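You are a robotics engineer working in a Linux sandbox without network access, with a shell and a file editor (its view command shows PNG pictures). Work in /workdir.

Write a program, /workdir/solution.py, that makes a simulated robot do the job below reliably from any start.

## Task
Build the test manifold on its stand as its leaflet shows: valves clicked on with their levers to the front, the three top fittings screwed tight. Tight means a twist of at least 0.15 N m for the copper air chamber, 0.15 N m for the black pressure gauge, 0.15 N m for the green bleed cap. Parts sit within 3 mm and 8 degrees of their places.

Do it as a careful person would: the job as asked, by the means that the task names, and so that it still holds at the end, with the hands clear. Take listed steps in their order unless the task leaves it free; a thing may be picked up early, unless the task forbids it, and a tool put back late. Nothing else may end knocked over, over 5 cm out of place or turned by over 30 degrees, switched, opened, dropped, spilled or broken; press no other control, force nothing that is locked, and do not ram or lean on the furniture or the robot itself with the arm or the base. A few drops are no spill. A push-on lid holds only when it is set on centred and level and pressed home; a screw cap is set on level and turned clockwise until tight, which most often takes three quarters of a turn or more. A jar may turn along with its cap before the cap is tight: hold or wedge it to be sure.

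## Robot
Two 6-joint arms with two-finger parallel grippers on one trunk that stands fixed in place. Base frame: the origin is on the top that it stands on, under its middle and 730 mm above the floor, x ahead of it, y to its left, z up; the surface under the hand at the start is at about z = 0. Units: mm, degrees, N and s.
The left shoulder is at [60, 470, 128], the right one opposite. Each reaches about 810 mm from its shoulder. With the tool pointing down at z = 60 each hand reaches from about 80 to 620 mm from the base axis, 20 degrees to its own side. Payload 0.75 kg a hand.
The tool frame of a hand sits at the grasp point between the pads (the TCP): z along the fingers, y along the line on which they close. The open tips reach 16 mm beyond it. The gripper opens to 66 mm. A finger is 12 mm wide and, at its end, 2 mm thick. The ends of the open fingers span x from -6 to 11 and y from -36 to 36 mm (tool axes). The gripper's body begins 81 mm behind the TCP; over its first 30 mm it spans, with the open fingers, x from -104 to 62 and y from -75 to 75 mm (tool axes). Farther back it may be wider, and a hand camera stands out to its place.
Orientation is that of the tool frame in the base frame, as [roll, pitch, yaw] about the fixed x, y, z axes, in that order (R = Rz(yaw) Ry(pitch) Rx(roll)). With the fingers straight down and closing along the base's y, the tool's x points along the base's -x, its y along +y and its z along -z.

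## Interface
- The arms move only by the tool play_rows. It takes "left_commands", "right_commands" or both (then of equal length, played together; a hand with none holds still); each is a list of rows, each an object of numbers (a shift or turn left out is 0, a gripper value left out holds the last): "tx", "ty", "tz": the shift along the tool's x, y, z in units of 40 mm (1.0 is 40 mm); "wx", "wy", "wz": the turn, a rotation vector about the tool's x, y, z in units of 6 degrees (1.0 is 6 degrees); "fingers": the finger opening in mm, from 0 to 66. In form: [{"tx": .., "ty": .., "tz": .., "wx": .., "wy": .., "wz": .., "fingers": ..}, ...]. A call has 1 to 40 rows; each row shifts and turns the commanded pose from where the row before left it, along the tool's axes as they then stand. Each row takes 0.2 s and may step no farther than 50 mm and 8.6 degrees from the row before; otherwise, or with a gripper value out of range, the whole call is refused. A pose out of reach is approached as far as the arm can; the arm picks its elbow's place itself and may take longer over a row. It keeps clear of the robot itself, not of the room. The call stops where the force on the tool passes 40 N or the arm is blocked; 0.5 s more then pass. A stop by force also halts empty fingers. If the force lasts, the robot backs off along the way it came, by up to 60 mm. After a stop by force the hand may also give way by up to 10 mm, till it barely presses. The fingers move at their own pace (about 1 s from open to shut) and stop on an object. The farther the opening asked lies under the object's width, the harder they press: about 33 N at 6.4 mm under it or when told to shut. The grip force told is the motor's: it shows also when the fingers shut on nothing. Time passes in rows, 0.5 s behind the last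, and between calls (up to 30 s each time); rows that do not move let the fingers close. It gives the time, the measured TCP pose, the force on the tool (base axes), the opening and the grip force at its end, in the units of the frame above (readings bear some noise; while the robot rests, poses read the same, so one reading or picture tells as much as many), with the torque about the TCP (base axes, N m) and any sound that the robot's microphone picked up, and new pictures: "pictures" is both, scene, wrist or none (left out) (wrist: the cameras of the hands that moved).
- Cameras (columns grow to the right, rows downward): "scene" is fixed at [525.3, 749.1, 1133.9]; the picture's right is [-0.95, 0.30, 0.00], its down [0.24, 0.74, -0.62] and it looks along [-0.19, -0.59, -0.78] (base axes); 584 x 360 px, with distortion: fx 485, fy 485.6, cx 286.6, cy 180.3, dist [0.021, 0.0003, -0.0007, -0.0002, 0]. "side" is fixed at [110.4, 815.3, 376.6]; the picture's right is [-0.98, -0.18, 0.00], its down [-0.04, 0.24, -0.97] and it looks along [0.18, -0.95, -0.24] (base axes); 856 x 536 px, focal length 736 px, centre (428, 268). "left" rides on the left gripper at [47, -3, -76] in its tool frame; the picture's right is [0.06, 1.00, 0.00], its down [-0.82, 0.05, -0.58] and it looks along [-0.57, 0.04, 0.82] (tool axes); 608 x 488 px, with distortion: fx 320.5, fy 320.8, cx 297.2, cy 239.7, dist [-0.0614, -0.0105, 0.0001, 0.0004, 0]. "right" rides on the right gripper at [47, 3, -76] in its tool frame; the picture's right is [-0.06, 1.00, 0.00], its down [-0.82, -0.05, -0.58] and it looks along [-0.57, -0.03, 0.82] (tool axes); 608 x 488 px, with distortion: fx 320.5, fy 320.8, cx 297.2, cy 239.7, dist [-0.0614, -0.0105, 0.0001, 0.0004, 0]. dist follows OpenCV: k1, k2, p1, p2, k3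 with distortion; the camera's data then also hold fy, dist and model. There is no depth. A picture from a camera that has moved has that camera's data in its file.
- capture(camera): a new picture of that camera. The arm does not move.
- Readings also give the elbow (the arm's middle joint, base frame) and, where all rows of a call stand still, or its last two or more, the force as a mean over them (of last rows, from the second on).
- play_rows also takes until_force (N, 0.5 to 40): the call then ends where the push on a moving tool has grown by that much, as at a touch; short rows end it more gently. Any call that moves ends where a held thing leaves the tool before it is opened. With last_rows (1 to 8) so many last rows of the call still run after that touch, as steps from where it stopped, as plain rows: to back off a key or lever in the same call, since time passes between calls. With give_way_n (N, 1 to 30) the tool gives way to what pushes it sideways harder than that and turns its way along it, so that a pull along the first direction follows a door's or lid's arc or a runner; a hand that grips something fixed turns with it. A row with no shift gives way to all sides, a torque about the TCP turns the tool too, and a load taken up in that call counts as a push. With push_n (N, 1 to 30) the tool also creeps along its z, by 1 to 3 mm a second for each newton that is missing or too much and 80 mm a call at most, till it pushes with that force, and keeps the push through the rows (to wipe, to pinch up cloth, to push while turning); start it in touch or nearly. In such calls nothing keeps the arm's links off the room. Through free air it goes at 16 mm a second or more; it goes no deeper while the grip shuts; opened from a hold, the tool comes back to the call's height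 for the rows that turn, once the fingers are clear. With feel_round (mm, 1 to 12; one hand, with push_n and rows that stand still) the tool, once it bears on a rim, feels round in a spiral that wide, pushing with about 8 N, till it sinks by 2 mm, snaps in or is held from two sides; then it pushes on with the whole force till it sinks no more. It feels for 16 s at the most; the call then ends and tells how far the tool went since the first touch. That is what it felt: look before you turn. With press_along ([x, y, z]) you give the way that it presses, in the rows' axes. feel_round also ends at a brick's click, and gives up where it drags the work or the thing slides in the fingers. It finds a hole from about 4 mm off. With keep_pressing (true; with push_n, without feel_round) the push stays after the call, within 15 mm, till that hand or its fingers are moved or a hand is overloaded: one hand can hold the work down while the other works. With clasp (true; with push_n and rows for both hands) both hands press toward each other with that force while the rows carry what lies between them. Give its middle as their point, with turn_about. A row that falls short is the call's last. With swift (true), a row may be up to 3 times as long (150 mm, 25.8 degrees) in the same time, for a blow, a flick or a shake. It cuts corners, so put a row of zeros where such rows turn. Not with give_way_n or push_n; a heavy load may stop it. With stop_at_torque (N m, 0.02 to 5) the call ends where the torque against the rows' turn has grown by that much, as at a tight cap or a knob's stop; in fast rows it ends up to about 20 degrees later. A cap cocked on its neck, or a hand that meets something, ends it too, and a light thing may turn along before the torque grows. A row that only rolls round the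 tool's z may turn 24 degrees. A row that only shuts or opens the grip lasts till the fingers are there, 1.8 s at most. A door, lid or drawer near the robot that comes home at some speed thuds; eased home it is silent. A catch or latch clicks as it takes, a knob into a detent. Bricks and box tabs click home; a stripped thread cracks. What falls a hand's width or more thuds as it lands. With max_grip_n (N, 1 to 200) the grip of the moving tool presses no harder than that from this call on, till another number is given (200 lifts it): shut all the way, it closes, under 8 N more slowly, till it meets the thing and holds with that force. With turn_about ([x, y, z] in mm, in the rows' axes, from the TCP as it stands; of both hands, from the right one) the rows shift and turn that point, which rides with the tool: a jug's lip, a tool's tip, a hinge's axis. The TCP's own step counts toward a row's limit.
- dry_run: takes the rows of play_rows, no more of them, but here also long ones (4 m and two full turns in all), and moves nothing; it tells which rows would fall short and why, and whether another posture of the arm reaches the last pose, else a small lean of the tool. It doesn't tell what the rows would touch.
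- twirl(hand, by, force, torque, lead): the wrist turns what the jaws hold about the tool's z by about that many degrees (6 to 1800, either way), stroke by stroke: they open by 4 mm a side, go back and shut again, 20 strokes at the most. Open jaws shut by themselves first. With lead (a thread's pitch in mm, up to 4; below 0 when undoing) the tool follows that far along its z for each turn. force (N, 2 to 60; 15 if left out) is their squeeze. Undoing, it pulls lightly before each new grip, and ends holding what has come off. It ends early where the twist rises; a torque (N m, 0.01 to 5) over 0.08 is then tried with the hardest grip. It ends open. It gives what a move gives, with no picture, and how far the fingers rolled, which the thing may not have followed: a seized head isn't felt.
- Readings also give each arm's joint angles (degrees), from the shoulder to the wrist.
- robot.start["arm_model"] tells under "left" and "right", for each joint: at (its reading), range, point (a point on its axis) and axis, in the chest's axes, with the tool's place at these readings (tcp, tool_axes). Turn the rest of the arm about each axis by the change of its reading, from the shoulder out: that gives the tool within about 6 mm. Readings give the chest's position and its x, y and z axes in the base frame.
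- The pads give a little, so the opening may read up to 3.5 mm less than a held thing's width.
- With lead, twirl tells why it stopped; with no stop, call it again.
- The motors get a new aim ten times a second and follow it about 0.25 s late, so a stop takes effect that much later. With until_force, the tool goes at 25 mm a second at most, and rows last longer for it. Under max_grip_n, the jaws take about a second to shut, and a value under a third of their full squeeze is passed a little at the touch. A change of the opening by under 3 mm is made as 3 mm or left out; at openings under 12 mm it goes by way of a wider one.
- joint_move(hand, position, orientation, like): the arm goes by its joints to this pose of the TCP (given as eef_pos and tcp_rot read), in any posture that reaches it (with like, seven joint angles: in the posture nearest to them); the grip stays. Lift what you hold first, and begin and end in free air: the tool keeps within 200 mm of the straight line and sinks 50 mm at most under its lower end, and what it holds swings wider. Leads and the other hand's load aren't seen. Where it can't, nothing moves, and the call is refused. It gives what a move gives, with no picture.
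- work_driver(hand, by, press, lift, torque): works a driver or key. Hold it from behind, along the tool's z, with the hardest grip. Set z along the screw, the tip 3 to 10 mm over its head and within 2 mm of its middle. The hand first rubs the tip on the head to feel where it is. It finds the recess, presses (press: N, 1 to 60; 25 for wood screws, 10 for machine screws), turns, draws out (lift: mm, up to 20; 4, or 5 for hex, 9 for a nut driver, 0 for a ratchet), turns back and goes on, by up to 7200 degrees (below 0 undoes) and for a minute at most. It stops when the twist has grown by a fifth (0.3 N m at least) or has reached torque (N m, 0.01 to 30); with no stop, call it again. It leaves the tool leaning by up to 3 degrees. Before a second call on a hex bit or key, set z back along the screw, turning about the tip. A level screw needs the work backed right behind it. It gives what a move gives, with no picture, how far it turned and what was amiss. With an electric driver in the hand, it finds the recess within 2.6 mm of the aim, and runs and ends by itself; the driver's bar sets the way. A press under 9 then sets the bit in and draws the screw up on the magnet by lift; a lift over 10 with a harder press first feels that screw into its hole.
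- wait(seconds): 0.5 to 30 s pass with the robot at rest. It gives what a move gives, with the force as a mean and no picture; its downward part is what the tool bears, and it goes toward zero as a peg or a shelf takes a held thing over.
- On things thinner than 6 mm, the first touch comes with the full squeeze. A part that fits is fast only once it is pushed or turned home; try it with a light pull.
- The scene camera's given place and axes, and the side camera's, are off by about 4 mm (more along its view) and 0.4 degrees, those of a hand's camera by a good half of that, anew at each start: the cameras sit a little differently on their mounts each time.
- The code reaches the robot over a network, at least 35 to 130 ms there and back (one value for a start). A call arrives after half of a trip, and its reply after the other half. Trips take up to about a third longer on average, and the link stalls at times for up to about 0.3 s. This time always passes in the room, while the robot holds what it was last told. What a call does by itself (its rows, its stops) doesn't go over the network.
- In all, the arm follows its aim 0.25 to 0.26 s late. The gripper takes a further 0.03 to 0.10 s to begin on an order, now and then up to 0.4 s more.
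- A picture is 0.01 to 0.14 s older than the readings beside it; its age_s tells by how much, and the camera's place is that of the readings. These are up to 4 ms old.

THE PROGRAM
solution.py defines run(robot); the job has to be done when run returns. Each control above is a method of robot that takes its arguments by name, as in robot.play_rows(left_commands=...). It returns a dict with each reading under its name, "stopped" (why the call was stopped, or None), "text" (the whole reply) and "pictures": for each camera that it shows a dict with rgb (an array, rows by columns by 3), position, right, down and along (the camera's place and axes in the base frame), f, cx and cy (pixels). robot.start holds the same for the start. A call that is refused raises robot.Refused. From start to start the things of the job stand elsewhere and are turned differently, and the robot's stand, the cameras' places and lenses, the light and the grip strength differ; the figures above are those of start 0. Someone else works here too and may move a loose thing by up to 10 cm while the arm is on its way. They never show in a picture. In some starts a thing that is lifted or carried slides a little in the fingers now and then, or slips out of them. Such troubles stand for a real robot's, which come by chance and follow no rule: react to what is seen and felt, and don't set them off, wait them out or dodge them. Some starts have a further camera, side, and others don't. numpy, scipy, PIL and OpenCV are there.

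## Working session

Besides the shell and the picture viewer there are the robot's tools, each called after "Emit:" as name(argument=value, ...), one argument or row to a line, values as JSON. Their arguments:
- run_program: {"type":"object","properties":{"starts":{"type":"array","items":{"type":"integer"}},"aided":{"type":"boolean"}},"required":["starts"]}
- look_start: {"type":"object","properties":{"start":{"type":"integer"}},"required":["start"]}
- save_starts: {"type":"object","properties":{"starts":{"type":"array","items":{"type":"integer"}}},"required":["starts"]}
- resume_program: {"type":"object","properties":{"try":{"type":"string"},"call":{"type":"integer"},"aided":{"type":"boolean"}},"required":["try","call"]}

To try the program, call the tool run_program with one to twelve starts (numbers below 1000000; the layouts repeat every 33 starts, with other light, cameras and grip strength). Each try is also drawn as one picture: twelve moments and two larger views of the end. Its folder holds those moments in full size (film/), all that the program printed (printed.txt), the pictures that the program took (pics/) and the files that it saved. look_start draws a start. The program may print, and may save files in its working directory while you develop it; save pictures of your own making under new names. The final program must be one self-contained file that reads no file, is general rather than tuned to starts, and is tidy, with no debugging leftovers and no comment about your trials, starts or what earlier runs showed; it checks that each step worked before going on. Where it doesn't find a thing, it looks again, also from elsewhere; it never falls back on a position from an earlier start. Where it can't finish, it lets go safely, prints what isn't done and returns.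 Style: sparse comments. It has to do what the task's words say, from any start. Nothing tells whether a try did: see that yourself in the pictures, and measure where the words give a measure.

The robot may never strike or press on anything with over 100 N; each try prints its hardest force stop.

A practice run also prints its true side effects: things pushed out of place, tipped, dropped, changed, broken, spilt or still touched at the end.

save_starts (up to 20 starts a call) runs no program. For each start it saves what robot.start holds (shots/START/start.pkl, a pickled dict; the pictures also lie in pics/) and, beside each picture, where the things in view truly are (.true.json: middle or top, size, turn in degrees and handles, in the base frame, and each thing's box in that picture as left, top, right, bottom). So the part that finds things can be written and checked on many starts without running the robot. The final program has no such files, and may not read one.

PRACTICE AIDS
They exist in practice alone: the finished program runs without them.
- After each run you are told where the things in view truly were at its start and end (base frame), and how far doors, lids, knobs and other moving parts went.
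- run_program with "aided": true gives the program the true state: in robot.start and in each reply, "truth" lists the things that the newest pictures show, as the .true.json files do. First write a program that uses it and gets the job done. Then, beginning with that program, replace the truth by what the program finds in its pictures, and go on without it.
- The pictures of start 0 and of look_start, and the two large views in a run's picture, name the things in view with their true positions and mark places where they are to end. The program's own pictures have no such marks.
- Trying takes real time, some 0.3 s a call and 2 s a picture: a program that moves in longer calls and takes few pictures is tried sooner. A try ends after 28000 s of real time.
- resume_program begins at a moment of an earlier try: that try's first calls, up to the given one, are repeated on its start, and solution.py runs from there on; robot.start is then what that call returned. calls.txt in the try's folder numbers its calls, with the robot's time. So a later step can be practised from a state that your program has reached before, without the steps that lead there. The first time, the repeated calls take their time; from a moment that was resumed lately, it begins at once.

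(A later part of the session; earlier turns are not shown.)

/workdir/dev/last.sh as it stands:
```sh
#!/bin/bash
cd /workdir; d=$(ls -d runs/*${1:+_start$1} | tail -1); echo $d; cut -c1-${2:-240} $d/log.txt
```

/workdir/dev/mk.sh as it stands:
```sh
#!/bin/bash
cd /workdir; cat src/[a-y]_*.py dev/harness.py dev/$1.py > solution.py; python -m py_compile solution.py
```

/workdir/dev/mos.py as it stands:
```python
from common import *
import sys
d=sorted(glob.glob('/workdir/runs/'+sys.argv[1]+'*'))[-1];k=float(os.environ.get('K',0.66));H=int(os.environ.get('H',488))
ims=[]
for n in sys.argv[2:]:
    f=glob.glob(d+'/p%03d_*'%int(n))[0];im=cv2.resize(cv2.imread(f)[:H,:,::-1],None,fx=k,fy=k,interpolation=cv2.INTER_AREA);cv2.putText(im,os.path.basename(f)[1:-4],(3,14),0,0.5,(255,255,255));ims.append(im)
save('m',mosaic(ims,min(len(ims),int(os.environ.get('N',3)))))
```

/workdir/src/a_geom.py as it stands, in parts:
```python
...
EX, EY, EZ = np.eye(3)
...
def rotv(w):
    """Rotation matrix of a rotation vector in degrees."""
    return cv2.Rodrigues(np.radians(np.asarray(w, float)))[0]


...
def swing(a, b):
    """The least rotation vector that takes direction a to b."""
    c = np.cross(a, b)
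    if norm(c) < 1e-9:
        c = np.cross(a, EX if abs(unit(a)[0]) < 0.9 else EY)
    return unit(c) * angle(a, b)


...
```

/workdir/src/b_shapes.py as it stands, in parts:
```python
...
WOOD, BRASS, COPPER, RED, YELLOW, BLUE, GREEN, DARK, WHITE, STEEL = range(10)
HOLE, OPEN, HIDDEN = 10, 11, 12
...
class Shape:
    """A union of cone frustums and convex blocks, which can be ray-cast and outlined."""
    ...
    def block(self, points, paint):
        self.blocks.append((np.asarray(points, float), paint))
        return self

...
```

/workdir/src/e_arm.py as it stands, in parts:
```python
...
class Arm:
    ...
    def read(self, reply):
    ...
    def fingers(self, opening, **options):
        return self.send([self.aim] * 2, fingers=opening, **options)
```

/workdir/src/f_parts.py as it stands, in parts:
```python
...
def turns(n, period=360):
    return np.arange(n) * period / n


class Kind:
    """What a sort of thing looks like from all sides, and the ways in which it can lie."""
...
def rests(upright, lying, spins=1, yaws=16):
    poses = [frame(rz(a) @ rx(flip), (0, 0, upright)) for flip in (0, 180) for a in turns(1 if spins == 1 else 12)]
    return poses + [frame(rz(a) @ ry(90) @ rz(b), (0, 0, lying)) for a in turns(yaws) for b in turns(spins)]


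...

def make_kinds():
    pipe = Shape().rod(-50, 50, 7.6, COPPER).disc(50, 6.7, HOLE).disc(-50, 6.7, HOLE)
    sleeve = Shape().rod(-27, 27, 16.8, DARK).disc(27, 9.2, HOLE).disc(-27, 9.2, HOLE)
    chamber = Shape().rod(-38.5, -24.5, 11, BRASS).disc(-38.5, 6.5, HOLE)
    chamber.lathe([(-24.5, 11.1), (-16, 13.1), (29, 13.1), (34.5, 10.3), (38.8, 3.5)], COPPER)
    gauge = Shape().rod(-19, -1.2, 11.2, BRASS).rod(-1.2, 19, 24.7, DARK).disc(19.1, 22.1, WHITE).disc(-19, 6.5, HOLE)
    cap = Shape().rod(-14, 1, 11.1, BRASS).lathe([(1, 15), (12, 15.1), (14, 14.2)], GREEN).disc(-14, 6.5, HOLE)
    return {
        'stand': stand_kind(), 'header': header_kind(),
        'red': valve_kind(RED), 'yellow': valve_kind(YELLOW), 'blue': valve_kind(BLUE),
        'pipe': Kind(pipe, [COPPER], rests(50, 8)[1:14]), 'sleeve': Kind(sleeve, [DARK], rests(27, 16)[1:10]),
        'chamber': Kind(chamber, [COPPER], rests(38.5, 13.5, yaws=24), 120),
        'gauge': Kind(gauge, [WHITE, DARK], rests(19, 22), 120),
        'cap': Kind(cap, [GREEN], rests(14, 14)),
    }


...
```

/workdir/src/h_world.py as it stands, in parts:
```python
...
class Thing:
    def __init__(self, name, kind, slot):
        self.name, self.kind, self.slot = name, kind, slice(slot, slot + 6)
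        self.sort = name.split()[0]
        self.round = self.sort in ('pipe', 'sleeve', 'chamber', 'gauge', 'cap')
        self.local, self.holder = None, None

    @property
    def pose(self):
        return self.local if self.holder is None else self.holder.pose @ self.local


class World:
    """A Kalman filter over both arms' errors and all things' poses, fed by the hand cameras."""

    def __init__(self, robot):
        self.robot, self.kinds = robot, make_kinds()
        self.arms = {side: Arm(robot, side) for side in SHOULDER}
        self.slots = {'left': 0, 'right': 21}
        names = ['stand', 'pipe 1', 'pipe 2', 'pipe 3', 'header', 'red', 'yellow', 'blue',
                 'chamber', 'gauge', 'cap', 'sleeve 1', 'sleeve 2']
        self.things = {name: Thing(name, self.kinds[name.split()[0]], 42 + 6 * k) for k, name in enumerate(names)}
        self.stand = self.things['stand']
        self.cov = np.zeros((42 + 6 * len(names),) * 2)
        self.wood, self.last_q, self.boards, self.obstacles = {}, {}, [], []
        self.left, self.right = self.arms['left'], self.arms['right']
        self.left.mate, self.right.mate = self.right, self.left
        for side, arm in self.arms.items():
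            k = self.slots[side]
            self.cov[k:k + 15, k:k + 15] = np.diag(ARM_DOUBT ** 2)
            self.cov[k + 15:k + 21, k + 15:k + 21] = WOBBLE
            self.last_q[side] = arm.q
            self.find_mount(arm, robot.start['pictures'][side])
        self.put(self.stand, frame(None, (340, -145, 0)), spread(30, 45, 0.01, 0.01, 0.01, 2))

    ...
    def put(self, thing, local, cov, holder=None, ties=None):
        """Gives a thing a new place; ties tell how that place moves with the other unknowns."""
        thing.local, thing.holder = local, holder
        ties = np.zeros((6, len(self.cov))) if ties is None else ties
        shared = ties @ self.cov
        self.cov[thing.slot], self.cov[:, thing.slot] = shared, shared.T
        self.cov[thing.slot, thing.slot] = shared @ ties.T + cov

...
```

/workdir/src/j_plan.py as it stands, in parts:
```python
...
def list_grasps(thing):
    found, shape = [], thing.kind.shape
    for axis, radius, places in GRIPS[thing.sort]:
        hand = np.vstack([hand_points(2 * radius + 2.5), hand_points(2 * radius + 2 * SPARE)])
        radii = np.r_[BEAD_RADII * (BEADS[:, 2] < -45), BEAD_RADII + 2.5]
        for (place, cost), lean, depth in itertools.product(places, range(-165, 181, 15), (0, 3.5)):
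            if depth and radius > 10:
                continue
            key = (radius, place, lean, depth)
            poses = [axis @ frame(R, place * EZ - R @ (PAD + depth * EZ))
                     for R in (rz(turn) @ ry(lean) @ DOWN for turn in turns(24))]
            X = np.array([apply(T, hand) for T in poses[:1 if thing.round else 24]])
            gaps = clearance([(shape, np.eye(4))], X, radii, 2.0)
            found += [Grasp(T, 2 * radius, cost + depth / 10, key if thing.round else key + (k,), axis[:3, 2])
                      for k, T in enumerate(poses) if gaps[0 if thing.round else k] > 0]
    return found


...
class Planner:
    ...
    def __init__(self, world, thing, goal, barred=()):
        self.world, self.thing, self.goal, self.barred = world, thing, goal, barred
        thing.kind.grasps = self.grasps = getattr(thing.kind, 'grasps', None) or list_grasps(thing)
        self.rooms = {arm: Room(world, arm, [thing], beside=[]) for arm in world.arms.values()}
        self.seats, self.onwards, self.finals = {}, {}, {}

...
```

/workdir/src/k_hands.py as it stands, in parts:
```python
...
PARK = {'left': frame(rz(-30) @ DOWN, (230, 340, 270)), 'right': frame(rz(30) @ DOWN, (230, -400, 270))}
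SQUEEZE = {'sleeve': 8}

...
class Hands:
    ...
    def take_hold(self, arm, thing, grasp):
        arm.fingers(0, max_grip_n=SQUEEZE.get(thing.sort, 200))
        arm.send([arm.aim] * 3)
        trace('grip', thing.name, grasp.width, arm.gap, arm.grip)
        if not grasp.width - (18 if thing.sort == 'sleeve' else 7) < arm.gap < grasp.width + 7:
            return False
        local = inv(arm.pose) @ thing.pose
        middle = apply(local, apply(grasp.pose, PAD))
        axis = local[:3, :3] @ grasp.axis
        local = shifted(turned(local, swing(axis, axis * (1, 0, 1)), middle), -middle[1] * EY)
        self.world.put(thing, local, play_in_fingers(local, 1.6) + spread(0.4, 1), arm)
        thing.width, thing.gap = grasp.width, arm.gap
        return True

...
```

Emit:
resume_program(
  try="017_start4",
  call=279,
)

```text
start 4: the program ran to its end; ended at 569 s after 14 calls; force stops 0; side effects: manifold lagging is still touched; picture: runs/019_start4/film.png
truly, at the start (base frame, mm): copper pipe middle [487.0, 110.0, 62.0], turned -86.0 degrees; copper pipe middle [431.0, 105.0, 62.0], turned -86.0 degrees; copper pipe middle [376.0, 101.0, 62.0], turned -86.0 degrees; foam pipe sleeve middle [176.0, -192.0, 27.0], turned -20.0 degrees; foam pipe sleeve middle [450.0, -142.0, 16.0], turned -94.0 degrees; brass header middle [408.0, -454.0, 44.0], turned -178.0 degrees; red shut-off valve middle [402.0, 21.0, 47.0], turned -86.0 degrees; yellow shut-off valve middle [207.0, 29.0, 19.0], turned 137.0 degrees; blue shut-off valve middle [477.0, 27.0, 47.0], turned -86.0 degrees; copper air chamber middle [265.0, -261.0, 14.0], turned -19.0 degrees; black pressure gauge middle [242.0, -198.0, 19.0], turned -123.0 degrees;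 green bleed cap middle [439.0, -210.0, 14.0], turned 101.0 degrees; pipe peg board middle [376.0, 61.0, 15.0], turned -86.0 degrees; fittings peg board middle [348.0, -445.0, 11.0], turned -82.0 degrees; blue touch-up pot middle [355.0, 275.0, 24.0], turned -90.0 degrees; owners label middle [470.0, 285.0, 75.0], turned -90.0 degrees
truly, at the end (base frame, mm): copper pipe middle [360.0, -270.0, 130.0], turned 79.0 degrees; copper pipe middle [360.0, -190.0, 130.0], turned 91.0 degrees; copper pipe middle [361.0, -109.0, 130.0], turned -79.0 degrees; foam pipe sleeve middle [176.0, -192.0, 27.0], turned -20.0 degrees; foam pipe sleeve middle [190.0, 2.0, 226.0], turned -55.0 degrees; brass header middle [408.0, -454.0, 44.0], turned -178.0 degrees; red shut-off valve middle [354.0, -110.0, 65.0], turned -91.0 degrees; yellow shut-off valve middle [354.0, -190.0, 65.0], turned -90.0 degrees; blue shut-off valve middle [353.0, -270.0, 65.0], turned -88.0 degrees; copper air chamber middle [265.0, -261.0, 14.0], turned -19.0 degrees; black pressure gauge middle [242.0, -198.0, 19.0], turned -123.0 degrees; green bleed cap middle [439.0, -210.0, 14.0], turned 101.0 degrees; pipe peg board middle [375.0, 61.0, 15.0], turned -86.0 degrees; red key box middle [260.0, 275.0, 15.0], turned -87.0 degrees; blue touch-up pot middle [355.0, 275.0, 24.0], turned -90.0 degrees; owners label middle [470.0, 285.0, 75.0], turned -90.0 degrees
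```

```bash
/workdir/dev/last.sh "" 130; cd /workdir/dev; H=330 K=1 python mos.py 019 1 2
```

```text
runs/019_start4
restored (np.float64(1.1000000000000587), '/workdir/runs/017_start4/ck_pip_279.pkl')
30 28.9 1.4
28.9 1.5
  photo 1 own sleeve 1 0.98/60/0.7
28.9 1.8
  photo 2 mate
```

View /workdir/v/m.png

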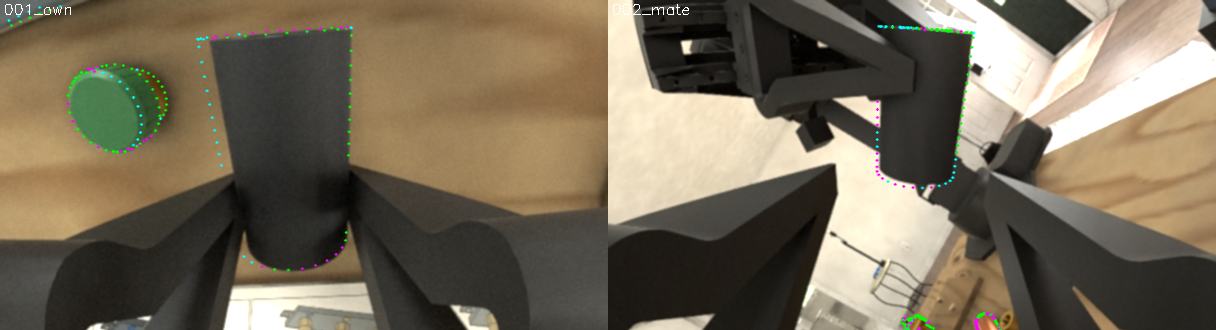

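```bash
cd /workdir; python - <<'E'
p='src/f_parts.py';s=open(p).read()
s=s.replace('''def make_kinds():''','''def oval(a, b, z0, z1):
    return [(a * math.cos(t), b * math.sin(t), z) for t in np.radians(turns(20)) for z in (z0, z1)]


def make_kinds():
    held = Shape().block(oval(17, 15.5, -27, 27), DARK).block(oval(9.2, 8.4, -27.1, 27.1), HOLE)''')
s=s.replace("""        'chamber': Kind(chamber""","""        'held sleeve': Kind(held, [DARK], rests(27, 16)),
        'chamber': Kind(chamber""")
open(p,'w').write(s)
p='src/h_world.py';s=open(p).read()
s=s.replace('''    def __init__(self, name, kind, slot):
        self.name, self.kind, self.slot = name, kind, slice(slot, slot + 6)
        self.sort = name.split()[0]
''','''    def __init__(self, name, kinds, slot):
        self.name, self.sort, self.slot = name, name.split()[0], slice(slot, slot + 6)
        self.free_kind = kinds[self.sort]
        self.held_kind = kinds.get('held ' + self.sort, self.free_kind)
''').replace('''    @property
    def pose(self):
        return self.local if''','''    @property
    def kind(self):
        return self.free_kind if self.holder is None else self.held_kind

    @property
    def pose(self):
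        return self.local if''').replace("Thing(name, self.kinds[name.split()[0]], 42 + 6 * k)","Thing(name, self.kinds, 42 + 6 * k)")
open(p,'w').write(s)
p='src/j_plan.py';s=open(p).read()
s=s.replace("found, shape = [], thing.kind.shape","found, shape = [], thing.free_kind.shape")
s=s.replace("thing.kind.grasps = self.grasps = getattr(thing.kind, 'grasps', None) or list_grasps(thing)","thing.free_kind.grasps = self.grasps = getattr(thing.free_kind, 'grasps', None) or list_grasps(thing)")
open(p,'w').write(s)
p='src/k_hands.py';s=open(p).read()
s=s.replace("SQUEEZE = {'sleeve': 8}","FOAM_OPENING = 30")
s=s.replace("arm.fingers(0, max_grip_n=SQUEEZE.get(thing.sort, 200))","arm.fingers(FOAM_OPENING if thing.sort == 'sleeve' else 0)")
s=s.replace("if not grasp.width - (18 if thing.sort == 'sleeve' else 7) < arm.gap < grasp.width + 7:","if abs(arm.gap - grasp.width) > 7 or arm.grip < 0.6:")
s=s.replace('''        self.world.put(thing, local, play_in''','''        if thing.round:
            local[:3, :3] = rotv(swing(local[:3, 1], EY) if local[1, 1] > -0.99 else np.zeros(3)) @ local[:3, :3]
        self.world.put(thing, local, play_in''')
s=s.replace("local[:3, :3] = rotv(swing(local[:3, 1], EY) if local[1, 1] > -0.99 else np.zeros(3)) @ local[:3, :3]","local[:3, 0], local[:3, 1] = np.cross(EY, local[:3, 2]), EY")
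open(p,'w').write(s)
E
dev/mk.sh exp_seat
```

```text
(no output)
```

Emit:
resume_program(
  try="017_start4",
  call=279,
)

```text
start 4: the program crashed; ended at 677 s after 78 calls; force stops 0; side effects: none; picture: runs/020_start4/film.png
truly, at the start (base frame, mm): copper pipe middle [487.0, 110.0, 62.0], turned -86.0 degrees; copper pipe middle [431.0, 105.0, 62.0], turned -86.0 degrees; copper pipe middle [376.0, 101.0, 62.0], turned -86.0 degrees; foam pipe sleeve middle [176.0, -192.0, 27.0], turned -20.0 degrees; foam pipe sleeve middle [450.0, -142.0, 16.0], turned -94.0 degrees; brass header middle [408.0, -454.0, 44.0], turned -178.0 degrees; red shut-off valve middle [402.0, 21.0, 47.0], turned -86.0 degrees; yellow shut-off valve middle [207.0, 29.0, 19.0], turned 137.0 degrees; blue shut-off valve middle [477.0, 27.0, 47.0], turned -86.0 degrees; copper air chamber middle [265.0, -261.0, 14.0], turned -19.0 degrees; black pressure gauge middle [242.0, -198.0, 19.0], turned -123.0 degrees; green bleed cap middle [439.0, -210.0, 14.0], turned 101.0 degrees; pipe peg board middle [376.0, 61.0, 15.0], turned -86.0 degrees; fittings peg board middle [348.0, -445.0, 11.0], turned -82.0 degrees; blue touch-up pot middle [355.0, 275.0, 24.0], turned -90.0 degrees; owners label middle [470.0, 285.0, 75.0], turned -90.0 degrees
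truly, at the end (base frame, mm): copper pipe middle [360.0, -270.0, 130.0], turned 79.0 degrees; copper pipe middle [360.0, -190.0, 130.0], turned 91.0 degrees; copper pipe middle [360.0, -110.0, 130.0], turned -79.0 degrees; foam pipe sleeve middle [128.0, -132.0, 27.0], turned -9.0 degrees; foam pipe sleeve middle [188.0, -92.0, 16.0], turned -110.0 degrees; brass header middle [408.0, -454.0, 44.0], turned -178.0 degrees; red shut-off valve middle [354.0, -110.0, 65.0], turned -91.0 degrees; yellow shut-off valve middle [354.0, -190.0, 65.0], turned -90.0 degrees; blue shut-off valve middle [353.0, -270.0, 65.0], turned -88.0 degrees; copper air chamber middle [265.0, -261.0, 14.0], turned -19.0 degrees; black pressure gauge middle [242.0, -198.0, 19.0], turned -123.0 degrees; green bleed cap middle [439.0, -210.0, 14.0], turned 101.0 degrees; yellow knob box middle [260.0, 365.0, 18.0], turned -87.0 degrees; red key box middle [260.0, 275.0, 15.0], turned -87.0 degrees; green touch-up pot middle [355.0, 365.0, 24.0], turned -90.0 degrees; blue touch-up pot middle [355.0, 275.0, 24.0], turned -90.0 degrees
Traceback (most recent call last):
  File "solution.py", line 1887, in run
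    a,v=h.fetch(t,g);h.park(a.mate);S=Seating(h,a,t,g,v)
        ~~~~~~~^^^^^
  File "solution.py", line 1699, in fetch
    self.pick(arm, thing, grasp, opening)
    ~~~~~~~~~^^^^^^^^^^^^^^^^^^^^^^^^^^^^
  File "solution.py", line 1658, in pick
    raise Trouble(f'the {thing.name} is not where it was')
<run_path>.Trouble: the sleeve 2 is not where it was
```

```bash
/workdir/dev/last.sh "" 130
```

```text
runs/020_start4
restored (np.float64(1.1000000000000587), '/workdir/runs/017_start4/ck_pip_279.pkl')
===== sleeve 1
  pick sleeve 1 2.55 right (16.8, 15, -90, 0)
  photo 1 pick sleeve 1 1.00/60/0.7
  reply right 552.4 stopped in row 2 (right hand): the held thing left the tool; the commanded pose is now the measured one
  grip sleeve 1 33.6 29.2 1.2
  photo 2 load sleeve 1 1.00/99/0.2
  onward 2.51 (16.8, -15, 90, 0) [-7.34  0.01 17.27] [ 1.   -0.01 -0.01]
  photo 3 load sleeve 1 0.72/81/0.3
  photo 4 load sleeve 1 0.62/94/1.4
  photo 5 load sleeve 1 0.69/89/0.8
  reply left 578.6 stopped in row 2 (left hand): the held thing left the tool; the commanded pose is now the measured one
  grip sleeve 1 33.6 28.4 3.1
  photo 6 load sleeve 1 0.62/114/1.7
  photo 7 load sleeve 1 0.59/72/2.0
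  onward 1.05 (16.8, 15, 0, 0) [  7.7   -1.13 -17.56] [-1.    0.04  0.  ]
  photo 8 load sleeve 1 0.65/89/1.3
  photo 9 load sleeve 1 0.44/78/1.1 sleeve 1 0.48/76/1.8
  photo 10 load sleeve 1 0.30/77/1.4 sleeve 1 0.38/74/0.6
  grip sleeve 1 33.6 30.0 0.9
  reply left 613.0 heard: thud
  photo 11 load sleeve 1 0.00/38/0.0 sleeve 1 0.00/38/0.4
  photo 12 load sleeve 1 0.12/85/1.8 sleeve 1 0.08/90/1.9
  onward 0.0 None [ 2.95  0.   22.89] [ 0.01  0.   -1.  ]
checkpoint hover 323 626.5
  photo 13 load stand 0.65/118/0.6 sleeve 1 0.12/69/3.3 sleeve 1 0.13/69/3.0
  peck [0 0] [-0.18 -0.45] [2.41 2.08] -3.41 [1.8 2.  1. ]
  push 0 64.77 [1.23 0.56] [-0. -0.] [3.56 3.67 1.49]
  push 0 53.41 [0.59 1.76] [ 0. -0.] [2.38 2.86 1.17]
  push 0 37.68 [-0.34  0.25] [0. 0.] [3.01 3.32 1.24]
  push 0 21.97 [0.14 0.51] [0. 0.] [3.   3.37 0.9 ]
  push 0 8.56 [-0.17  0.34] [0. 0.] [2.07 2.34 0.89]
  push 0 -2.25 [-0.11  0.03] [-0. -0.] [1.63 2.4  0.44]
  push 0 -4.84 [-0.7  -0.52] [-0. -0.] [1.46 1.56 1.1 ]
  push 0 -6.05 [-0.43 -0.25] [-0. -0.] [0.75 1.31 1.15]
  push 4 -9.58 [-1.31 -1.25] [0.   0.01] [0.11 0.15 1.11]
  push 4 -13.87 [-0.8  -0.75] [0.01 0.01] [0.41 0.66 1.36]
  push 4 -19.01 [-0.66 -0.47] [0. 0.] [0.81 1.02 1.16]
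  push 4 -23.92 [-0.39 -0.31] [-0.  0.] [0.57 0.52 1.2 ]
  push 4 -28.34 [0.13 0.26] [-0.  0.] [0.15 0.45 1.19]
  push 4 -32.24 [-0.01  0.26] [-0. -0.] [0.2  0.6  1.22]
  push 4 -35.94 [0.65 0.87] [-0. -0.] [0.52 0.13 1.13]
  push 4 -41.04 [ 0.11 -0.08] [0. 0.] [0.34 0.79 1.35]
  push 4 -43.09 [1.49 2.08] [-0.01 -0.01] [0.5  0.9  9.81]
  push 4 -43.12 [1.45 2.11] [-0.01 -0.01] [ 1.2   1.92 10.81]
  push 8 -43.36 [-0.43 -0.11] [-0. -0.] [-0.95 -1.01 10.9 ]
eased -40.75 [0.35 0.12]
  photo 14 load
seen -40.61 [0.57 0.3 ] [ 3.15  0.   22.87] [-0.01  0.   -1.  ]
  photo 15 done stand 0.59/125/0.7 sleeve 1 0.34/38/0.5
final [ 1.09 80.91 86.54] [-0.01 -0.    1.  ] [0.86 0.5  0.01]
checkpoint sle 355 672.3
===== sleeve 2
  pick sleeve 2 0.0 right (16.8, -15, 180, 0)
  photo 16 pick sleeve 2 0.00/57/0.0
```

```bash
cd /workdir; ls; ls dev src; wc -l src/* dev/*.py; cat src/a_geom.py src/b_shapes.py
```

```text
__pycache__
dev
pics
runs
shots
solution.py
src
start0
v
dev:
arm.pkl
armfit.py
armfit2.py
cal.pkl
calib.py
common.py
dimfit.py
dims.json
err0.py
exp_act.py
exp_cal.py
exp_feel.py
exp_fing.py
exp_head.py
exp_ik.py
exp_seat.py
exp_slv.py
exp_stiff.py
exp_survey.py
fing.py
fing2.py
gt0.pkl
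gt12.pkl
gt13.pkl
gt14.pkl
gt19.pkl
gt22.pkl
gt24.pkl
gt26.pkl
gt27.pkl
gt31.pkl
gt4.pkl
gt7.pkl
harness.py
kin0.py
l1.txt
l2.txt
lab0.npy
lab12.npy
lab13.npy
lab14.npy
lab19.npy
lab22.npy
lab24.npy
lab26.npy
lab27.npy
lab31.npy
lab4.npy
lab7.npy
label.py
last.sh
lib.py
mk.sh
mos.py
parts_dims.py
replay.py
sfm.py
sfm10.pkl
stiff.py
stiff2.py
survey_design.py
t.py
t2.py
train.py

src:
a_geom.py
b_shapes.py
c_paint.py
d_photo.py
e_arm.py
f_parts.py
g_fit.py
h_world.py
i_room.py
j_plan.py
k_hands.py
l_build.py
   160 src/a_geom.py
   145 src/b_shapes.py
    67 src/c_paint.py
   140 src/d_photo.py
   138 src/e_arm.py
   160 src/f_parts.py
   134 src/g_fit.py
   267 src/h_world.py
   120 src/i_room.py
   220 src/j_plan.py
   158 src/k_hands.py
    87 src/l_build.py
    19 dev/armfit.py
    40 dev/armfit2.py
    42 dev/calib.py
    46 dev/common.py
    22 dev/dimfit.py
    24 dev/err0.py
    56 dev/exp_act.py
    58 dev/exp_cal.py
    25 dev/exp_feel.py
    46 dev/exp_fing.py
    32 dev/exp_head.py
    14 dev/exp_ik.py
    19 dev/exp_seat.py
    14 dev/exp_slv.py
    16 dev/exp_stiff.py
    19 dev/exp_survey.py
    17 dev/fing.py
    27 dev/fing2.py
    81 dev/harness.py
    19 dev/kin0.py
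    44 dev/label.py
    22 dev/lib.py
     7 dev/mos.py
    69 dev/parts_dims.py
    51 dev/replay.py
    77 dev/sfm.py
    17 dev/stiff.py
    44 dev/stiff2.py
    38 dev/survey_design.py
    11 dev/t.py
    16 dev/t2.py
    26 dev/train.py
  2854 total
import itertools
import math

import cv2
import numpy as np
from scipy import ndimage
from scipy.spatial import ConvexHull
from scipy.spatial.transform import Rotation

EX, EY, EZ = np.eye(3)
EYE6 = np.eye(6)
DOWN = np.diag([-1.0, 1.0, -1.0])


def vec(*a):
    return np.array(a, float)


def norm(v):
    return float(np.linalg.norm(v))


def unit(v):
    v = np.asarray(v, float)
    return v / np.maximum(np.linalg.norm(v, axis=-1, keepdims=True), 1e-9)


def rotv(w):
    """Rotation matrix of a rotation vector in degrees."""
    return cv2.Rodrigues(np.radians(np.asarray(w, float)))[0]


def logr(R):
    return Rotation.from_matrix(R).as_rotvec(degrees=True)


def rx(a):
    c, s = math.cos(math.radians(a)), math.sin(math.radians(a))
    return np.array([[1, 0, 0], [0, c, -s], [0, s, c]])


def ry(a):
    c, s = math.cos(math.radians(a)), math.sin(math.radians(a))
    return np.array([[c, 0, s], [0, 1, 0], [-s, 0, c]])


def rz(a):
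    c, s = math.cos(math.radians(a)), math.sin(math.radians(a))
    return np.array([[c, -s, 0], [s, c, 0], [0, 0, 1]])


def frame(R=None, p=(0, 0, 0)):
    T = np.eye(4)
    if R is not None:
        T[:3, :3] = R
    T[:3, 3] = p
    return T


def inv(T):
    return frame(T[:3, :3].T, -T[:3, :3].T @ T[:3, 3])


def apply(T, X):
    return np.asarray(X, float) @ T[:3, :3].T + T[:3, 3]


def shifted(T, d):
    return frame(T[:3, :3], T[:3, 3] + d)


def turned(T, w, about):
    """T turned by the rotation vector w (base axes) about a point."""
    R = rotv(w)
    return frame(R, about - R @ about) @ T


def angle(a, b):
    return math.degrees(math.atan2(norm(np.cross(a, b)), float(np.dot(a, b))))


def swing(a, b):
    """The least rotation vector that takes direction a to b."""
    c = np.cross(a, b)
    if norm(c) < 1e-9:
        c = np.cross(a, EX if abs(unit(a)[0]) < 0.9 else EY)
    return unit(c) * angle(a, b)


def wrap(a, period=360.0):
    return (a + period / 2) % period - period / 2


def apart(A, B):
    return norm(A[:3, 3] - B[:3, 3]), norm(logr(A[:3, :3].T @ B[:3, :3]))


def between(A, B, s):
    R = A[:3, :3] @ rotv(s * logr(A[:3, :3].T @ B[:3, :3]))
    return frame(R, A[:3, 3] + s * (B[:3, 3] - A[:3, 3]))


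# ---------------------------------------------------------------- kinematics

SHOULDER = {'left': vec(60, 470, 128), 'right': vec(60, -470, 128)}
SENSE = {'left': vec(-1, 1, 1, -1, 1, -1), 'right': np.ones(6)}
UPPER, FOREARM, HAND = vec(59.5, 0, 300), 300.0, 199.8
Q_LOW, Q_HIGH = vec(-175, -104, 16, -175, -105, -175), vec(175, 70, 178, 175, 126, 175)


def chain(side, q):
    """The tool's frame, and each joint's axis and a point on it."""
    R1 = rz(q[0])
    R2 = R1 @ ry(q[1])
    R3 = R2 @ ry(q[2])
    R4 = R3 @ rz(q[3])
    R5 = R4 @ ry(q[4])
    base = SHOULDER[side]
    elbow = base + R2 @ UPPER
    wrist = elbow + FOREARM * R3[:, 2]
    axes = np.array([EZ, R1[:, 1], R1[:, 1], R3[:, 2], R4[:, 1], R5[:, 2]])
    points = np.array([base, base, elbow, wrist, wrist, wrist])
    return frame(R5 @ rz(q[5]), wrist + HAND * R5[:, 2]), axes, points


def forward(side, q):
    return chain(side, q)[0]


def jacobian(side, q):
    """Shift (mm) and turn (rad) of the tool per radian of each joint."""
    T, axes, points = chain(side, q)
    return np.vstack([np.cross(axes, T[:3, 3] - points).T, axes.T])


def inverse(side, T, near=None):
    """Joint angles for a pose, or None. Without near, the wrist is bent downward."""
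    R = T[:3, :3]
    w = T[:3, 3] - HAND * R[:, 2] - SHOULDER[side]
    r, upper = math.hypot(w[0], w[1]), math.hypot(UPPER[0], UPPER[2])
    c = (r * r + w[2] ** 2 - upper ** 2 - FOREARM ** 2) / (2 * upper * FOREARM)
    if abs(c) > 1:
        return None
    bend, offset = math.acos(c), math.atan2(UPPER[0], UPPER[2])
    lean = math.atan2(r, w[2]) - math.atan2(FOREARM * math.sin(bend), upper + FOREARM * c)
    q = [math.degrees(a) for a in (math.atan2(w[1], w[0]), lean - offset, bend + offset)]
    M = (rz(q[0]) @ ry(q[1] + q[2])).T @ R
    wrist = np.degrees([math.atan2(M[1, 2], M[0, 2]), math.acos(min(1.0, max(-1.0, M[2, 2]))),
                        math.atan2(M[2, 1], -M[2, 0])])
    if near is not None:
        flipped = vec(wrap(wrist[0] + 180), -wrist[1], wrap(wrist[2] + 180))
        if np.abs(wrap(flipped - near[3:])).sum() < np.abs(wrap(wrist - near[3:])).sum():
            wrist = flipped
    return np.concatenate([q, wrist])


def slack(q):
    """Degrees left to the nearest joint limit."""
    return -1.0 if q is None else float(min((q - Q_LOW).min(), (Q_HIGH - q).min()))

# ---------------------------------------------------------------- shapes

WOOD, BRASS, COPPER, RED, YELLOW, BLUE, GREEN, DARK, WHITE, STEEL = range(10)
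HOLE, OPEN, HIDDEN = 10, 11, 12


def corners(x, y, z):
    return np.array(list(itertools.product(x, y, z)), float)


def skin(points, step):
    """Points spread over the faces of a convex hull."""
    found = []
    for a, b, c in points[ConvexHull(points).simplices]:
        n = int(1.5 * max(norm(b - a), norm(c - a), norm(c - b)) / step) + 1
        i, j = np.triu_indices(n + 1)
        found.append(a + np.outer(i / n, b - a) + np.outer(1 - j / n, c - a))
    X = np.vstack([points] + found)
    return X[np.unique(np.floor(X / step), axis=0, return_index=True)[1]]


class Shape:
    """A union of cone frustums and convex blocks, which can be ray-cast and outlined."""

    def __init__(self):
        self.rounds, self.blocks = [], []

    def lathe(self, profile, paint, at=(0, 0, 0), axis=EZ):
        group = len(self.rounds)
        for k, ((z0, r0), (z1, r1)) in enumerate(zip(profile, profile[1:])):
            self.rounds.append((np.add(at, z0 * axis), axis, z1 - z0, r0, r1, paint, group,
                                k == 0, k == len(profile) - 2))
        return self

    def rod(self, z0, z1, r, paint, at=(0, 0, 0), axis=EZ):
        return self.lathe([(z0, r), (z1, r)], paint, at, axis)

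    def disc(self, z, r, paint, at=(0, 0, 0), axis=EZ):
        return self.rod(z - 0.03, z + 0.03, r, paint, at, axis)

    def block(self, points, paint):
        self.blocks.append((np.asarray(points, float), paint))
        return self

    def done(self):
        cols = [np.array(c) for c in zip(*self.rounds)] if self.rounds else [np.zeros(0)] * 7
        self.at, self.axis, self.h, self.r0, self.r1, self.paint, self.group = cols[:7]
        self.planes, self.pieces, rims = [], [], []
        for at, axis, h, r0, r1, paint, _, first, last in self.rounds:
            u = unit(np.cross(axis, EX if abs(axis[0]) < 0.9 else EY))
            ends = []
            for z, r, sharp in ((0, r0, first and h > 0.1), (h, r1, last)):
                a = np.linspace(0, 2 * np.pi, 16 if r < 6.9 else 28 if r < 19 else 48, endpoint=False)
                out = np.outer(np.cos(a), u) + np.outer(np.sin(a), np.cross(axis, u))
                ends.append(at + z * axis + r * out[::2])
                if h > 0.1 or sharp:
                    rims.append((at + z * axis + r * out, np.cross(axis, out) * r * a[1]))
            self.pieces.append(np.concatenate(ends))
        for points, paint in self.blocks:
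            hull = ConvexHull(points)
            eq = hull.equations
            self.planes.append((eq[np.unique(eq.round(3), axis=0, return_index=True)[1]], paint))
            self.pieces.append(points)
            edges = {tuple(sorted(np.delete(tri, k))) for i, tri in enumerate(hull.simplices)
                     for k, j in enumerate(hull.neighbors[i]) if eq[i, :3] @ eq[j, :3] < 0.9999}
            for i, j in sorted(edges):
                n = min(40, max(2, int(norm(points[j] - points[i]) / 3 + 0.37)))
                step = (points[j] - points[i]) / n
                rims.append((points[i] + np.outer(np.arange(n) + 0.5, step), np.tile(step, (n, 1))))
        self.rim_points = np.concatenate([r[0] for r in rims])
        self.rim_steps = np.concatenate([r[1] for r in rims])
        self.cloud = np.concatenate(self.pieces)
        self.middle = (self.cloud.min(0) + self.cloud.max(0)) / 2
        self.radius = np.linalg.norm(self.cloud - self.middle, axis=1).max() + 1
        counts = np.where(self.h > 1, np.maximum(1, (self.h / 3 + 0.37).astype(int)), 0)
        self.flank = np.repeat(np.arange(len(counts)), counts)
        self.flank_count = counts[self.flank]
        self.flank_at = np.concatenate([(np.arange(n) + 0.5) / n for n in counts if n] or [[]])
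        return self

    def distance(self, X):
        """How far each point lies outside; never too high."""
        best = np.full(len(X), np.inf)
        if self.rounds:
            z = X @ self.axis.T - (self.at * self.axis).sum(1)
            far = (X * X).sum(1)[:, None] - 2 * X @ self.at.T + (self.at * self.at).sum(1)
            out = np.sqrt(np.maximum(far - z * z, 0)) - np.maximum(self.r0, self.r1)
            over = np.maximum(-z, z - self.h)
            best = np.where((out > 0) & (over > 0), np.hypot(out, over), np.maximum(out, over)).min(1)
        for planes, _ in self.planes:
            best = np.minimum(best, (X @ planes[:, :3].T + planes[:, 3]).max(1))
        return best

    def outline(self, eye):
        """Points on all edges and on the round flanks' silhouettes, with their spacing vectors."""
        if not len(self.flank):
            return self.rim_points, self.rim_steps
        d = eye - self.at
        along = (d * self.axis).sum(1)
        across = d - along[:, None] * self.axis
        u = unit(across)
        far = np.maximum(np.linalg.norm(across, axis=1), 1e-6)
        c = np.clip((self.r0 + (self.r1 - self.r0) * along / self.h) / far, -1, 1)[:, None]
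        points, steps, k = [self.rim_points], [self.rim_steps], self.flank
        for sign in (-1, 1):
            out = c * u + sign * np.sqrt(1 - c * c) * np.cross(self.axis, u)
            run = self.h[:, None] * self.axis + (self.r1 - self.r0)[:, None] * out
            points.append((self.at + self.r0[:, None] * out)[k] + self.flank_at[:, None] * run[k])
            steps.append(run[k] / self.flank_count[:, None])
        return np.concatenate(points), np.concatenate(steps)

    def cast(self, eye, rays):
        """Range, paint and face number of what each unit ray meets first."""
        n = len(rays)
        best, paint, face = np.full(n, np.inf), np.full(n, OPEN), np.full(n, -1)
        with np.errstate(divide='ignore', invalid='ignore'):
            if self.rounds:
                d = eye - self.at
                oz, dz, k = (d * self.axis).sum(1), rays @ self.axis.T, (self.r1 - self.r0) / self.h
                r = self.r0 + k * oz
                a = 1 - dz * dz
                b = rays @ d.T - oz * dz
                c = (d * d).sum(1) - oz * oz
                A, B = a - (k * dz) ** 2, b - r * k * dz
                side = (-B - np.sqrt(B * B - A * (c - r * r))) / A
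                z = oz + side * dz
                side = np.where((z >= 0) & (z <= self.h) & (side > 0), side, np.inf)
                end = (np.where(oz < 0, 0, self.h) - oz) / dz
                inside = a * end * end + 2 * b * end + c <= np.where(oz < 0, self.r0, self.r1) ** 2
                end = np.where(inside & (end > 0) & ((oz < 0) | (oz > self.h)), end, np.inf)
                both = np.hstack([side, end])
                first = both.argmin(1)
                best = both[np.arange(n), first]
                met = np.isfinite(best)
                paint[met] = np.tile(self.paint, 2)[first[met]]
                face[met] = np.r_[self.group, self.group + 50][first[met]]
            for k, (planes, colour) in enumerate(self.planes):
                rate = rays @ planes[:, :3].T
                t = -(planes[:, :3] @ eye + planes[:, 3]) / rate
                enter = np.where(rate < 0, t, -np.inf)
                t0 = enter.max(1)
                met = (t0 > 0) & (t0 <= np.where(rate > 0, t, np.inf).min(1)) & (t0 < best)
                best[met], paint[met], face[met] = t0[met], colour, 100 + 30 * k + enter.argmax(1)[met]
        return best, paint, face
```

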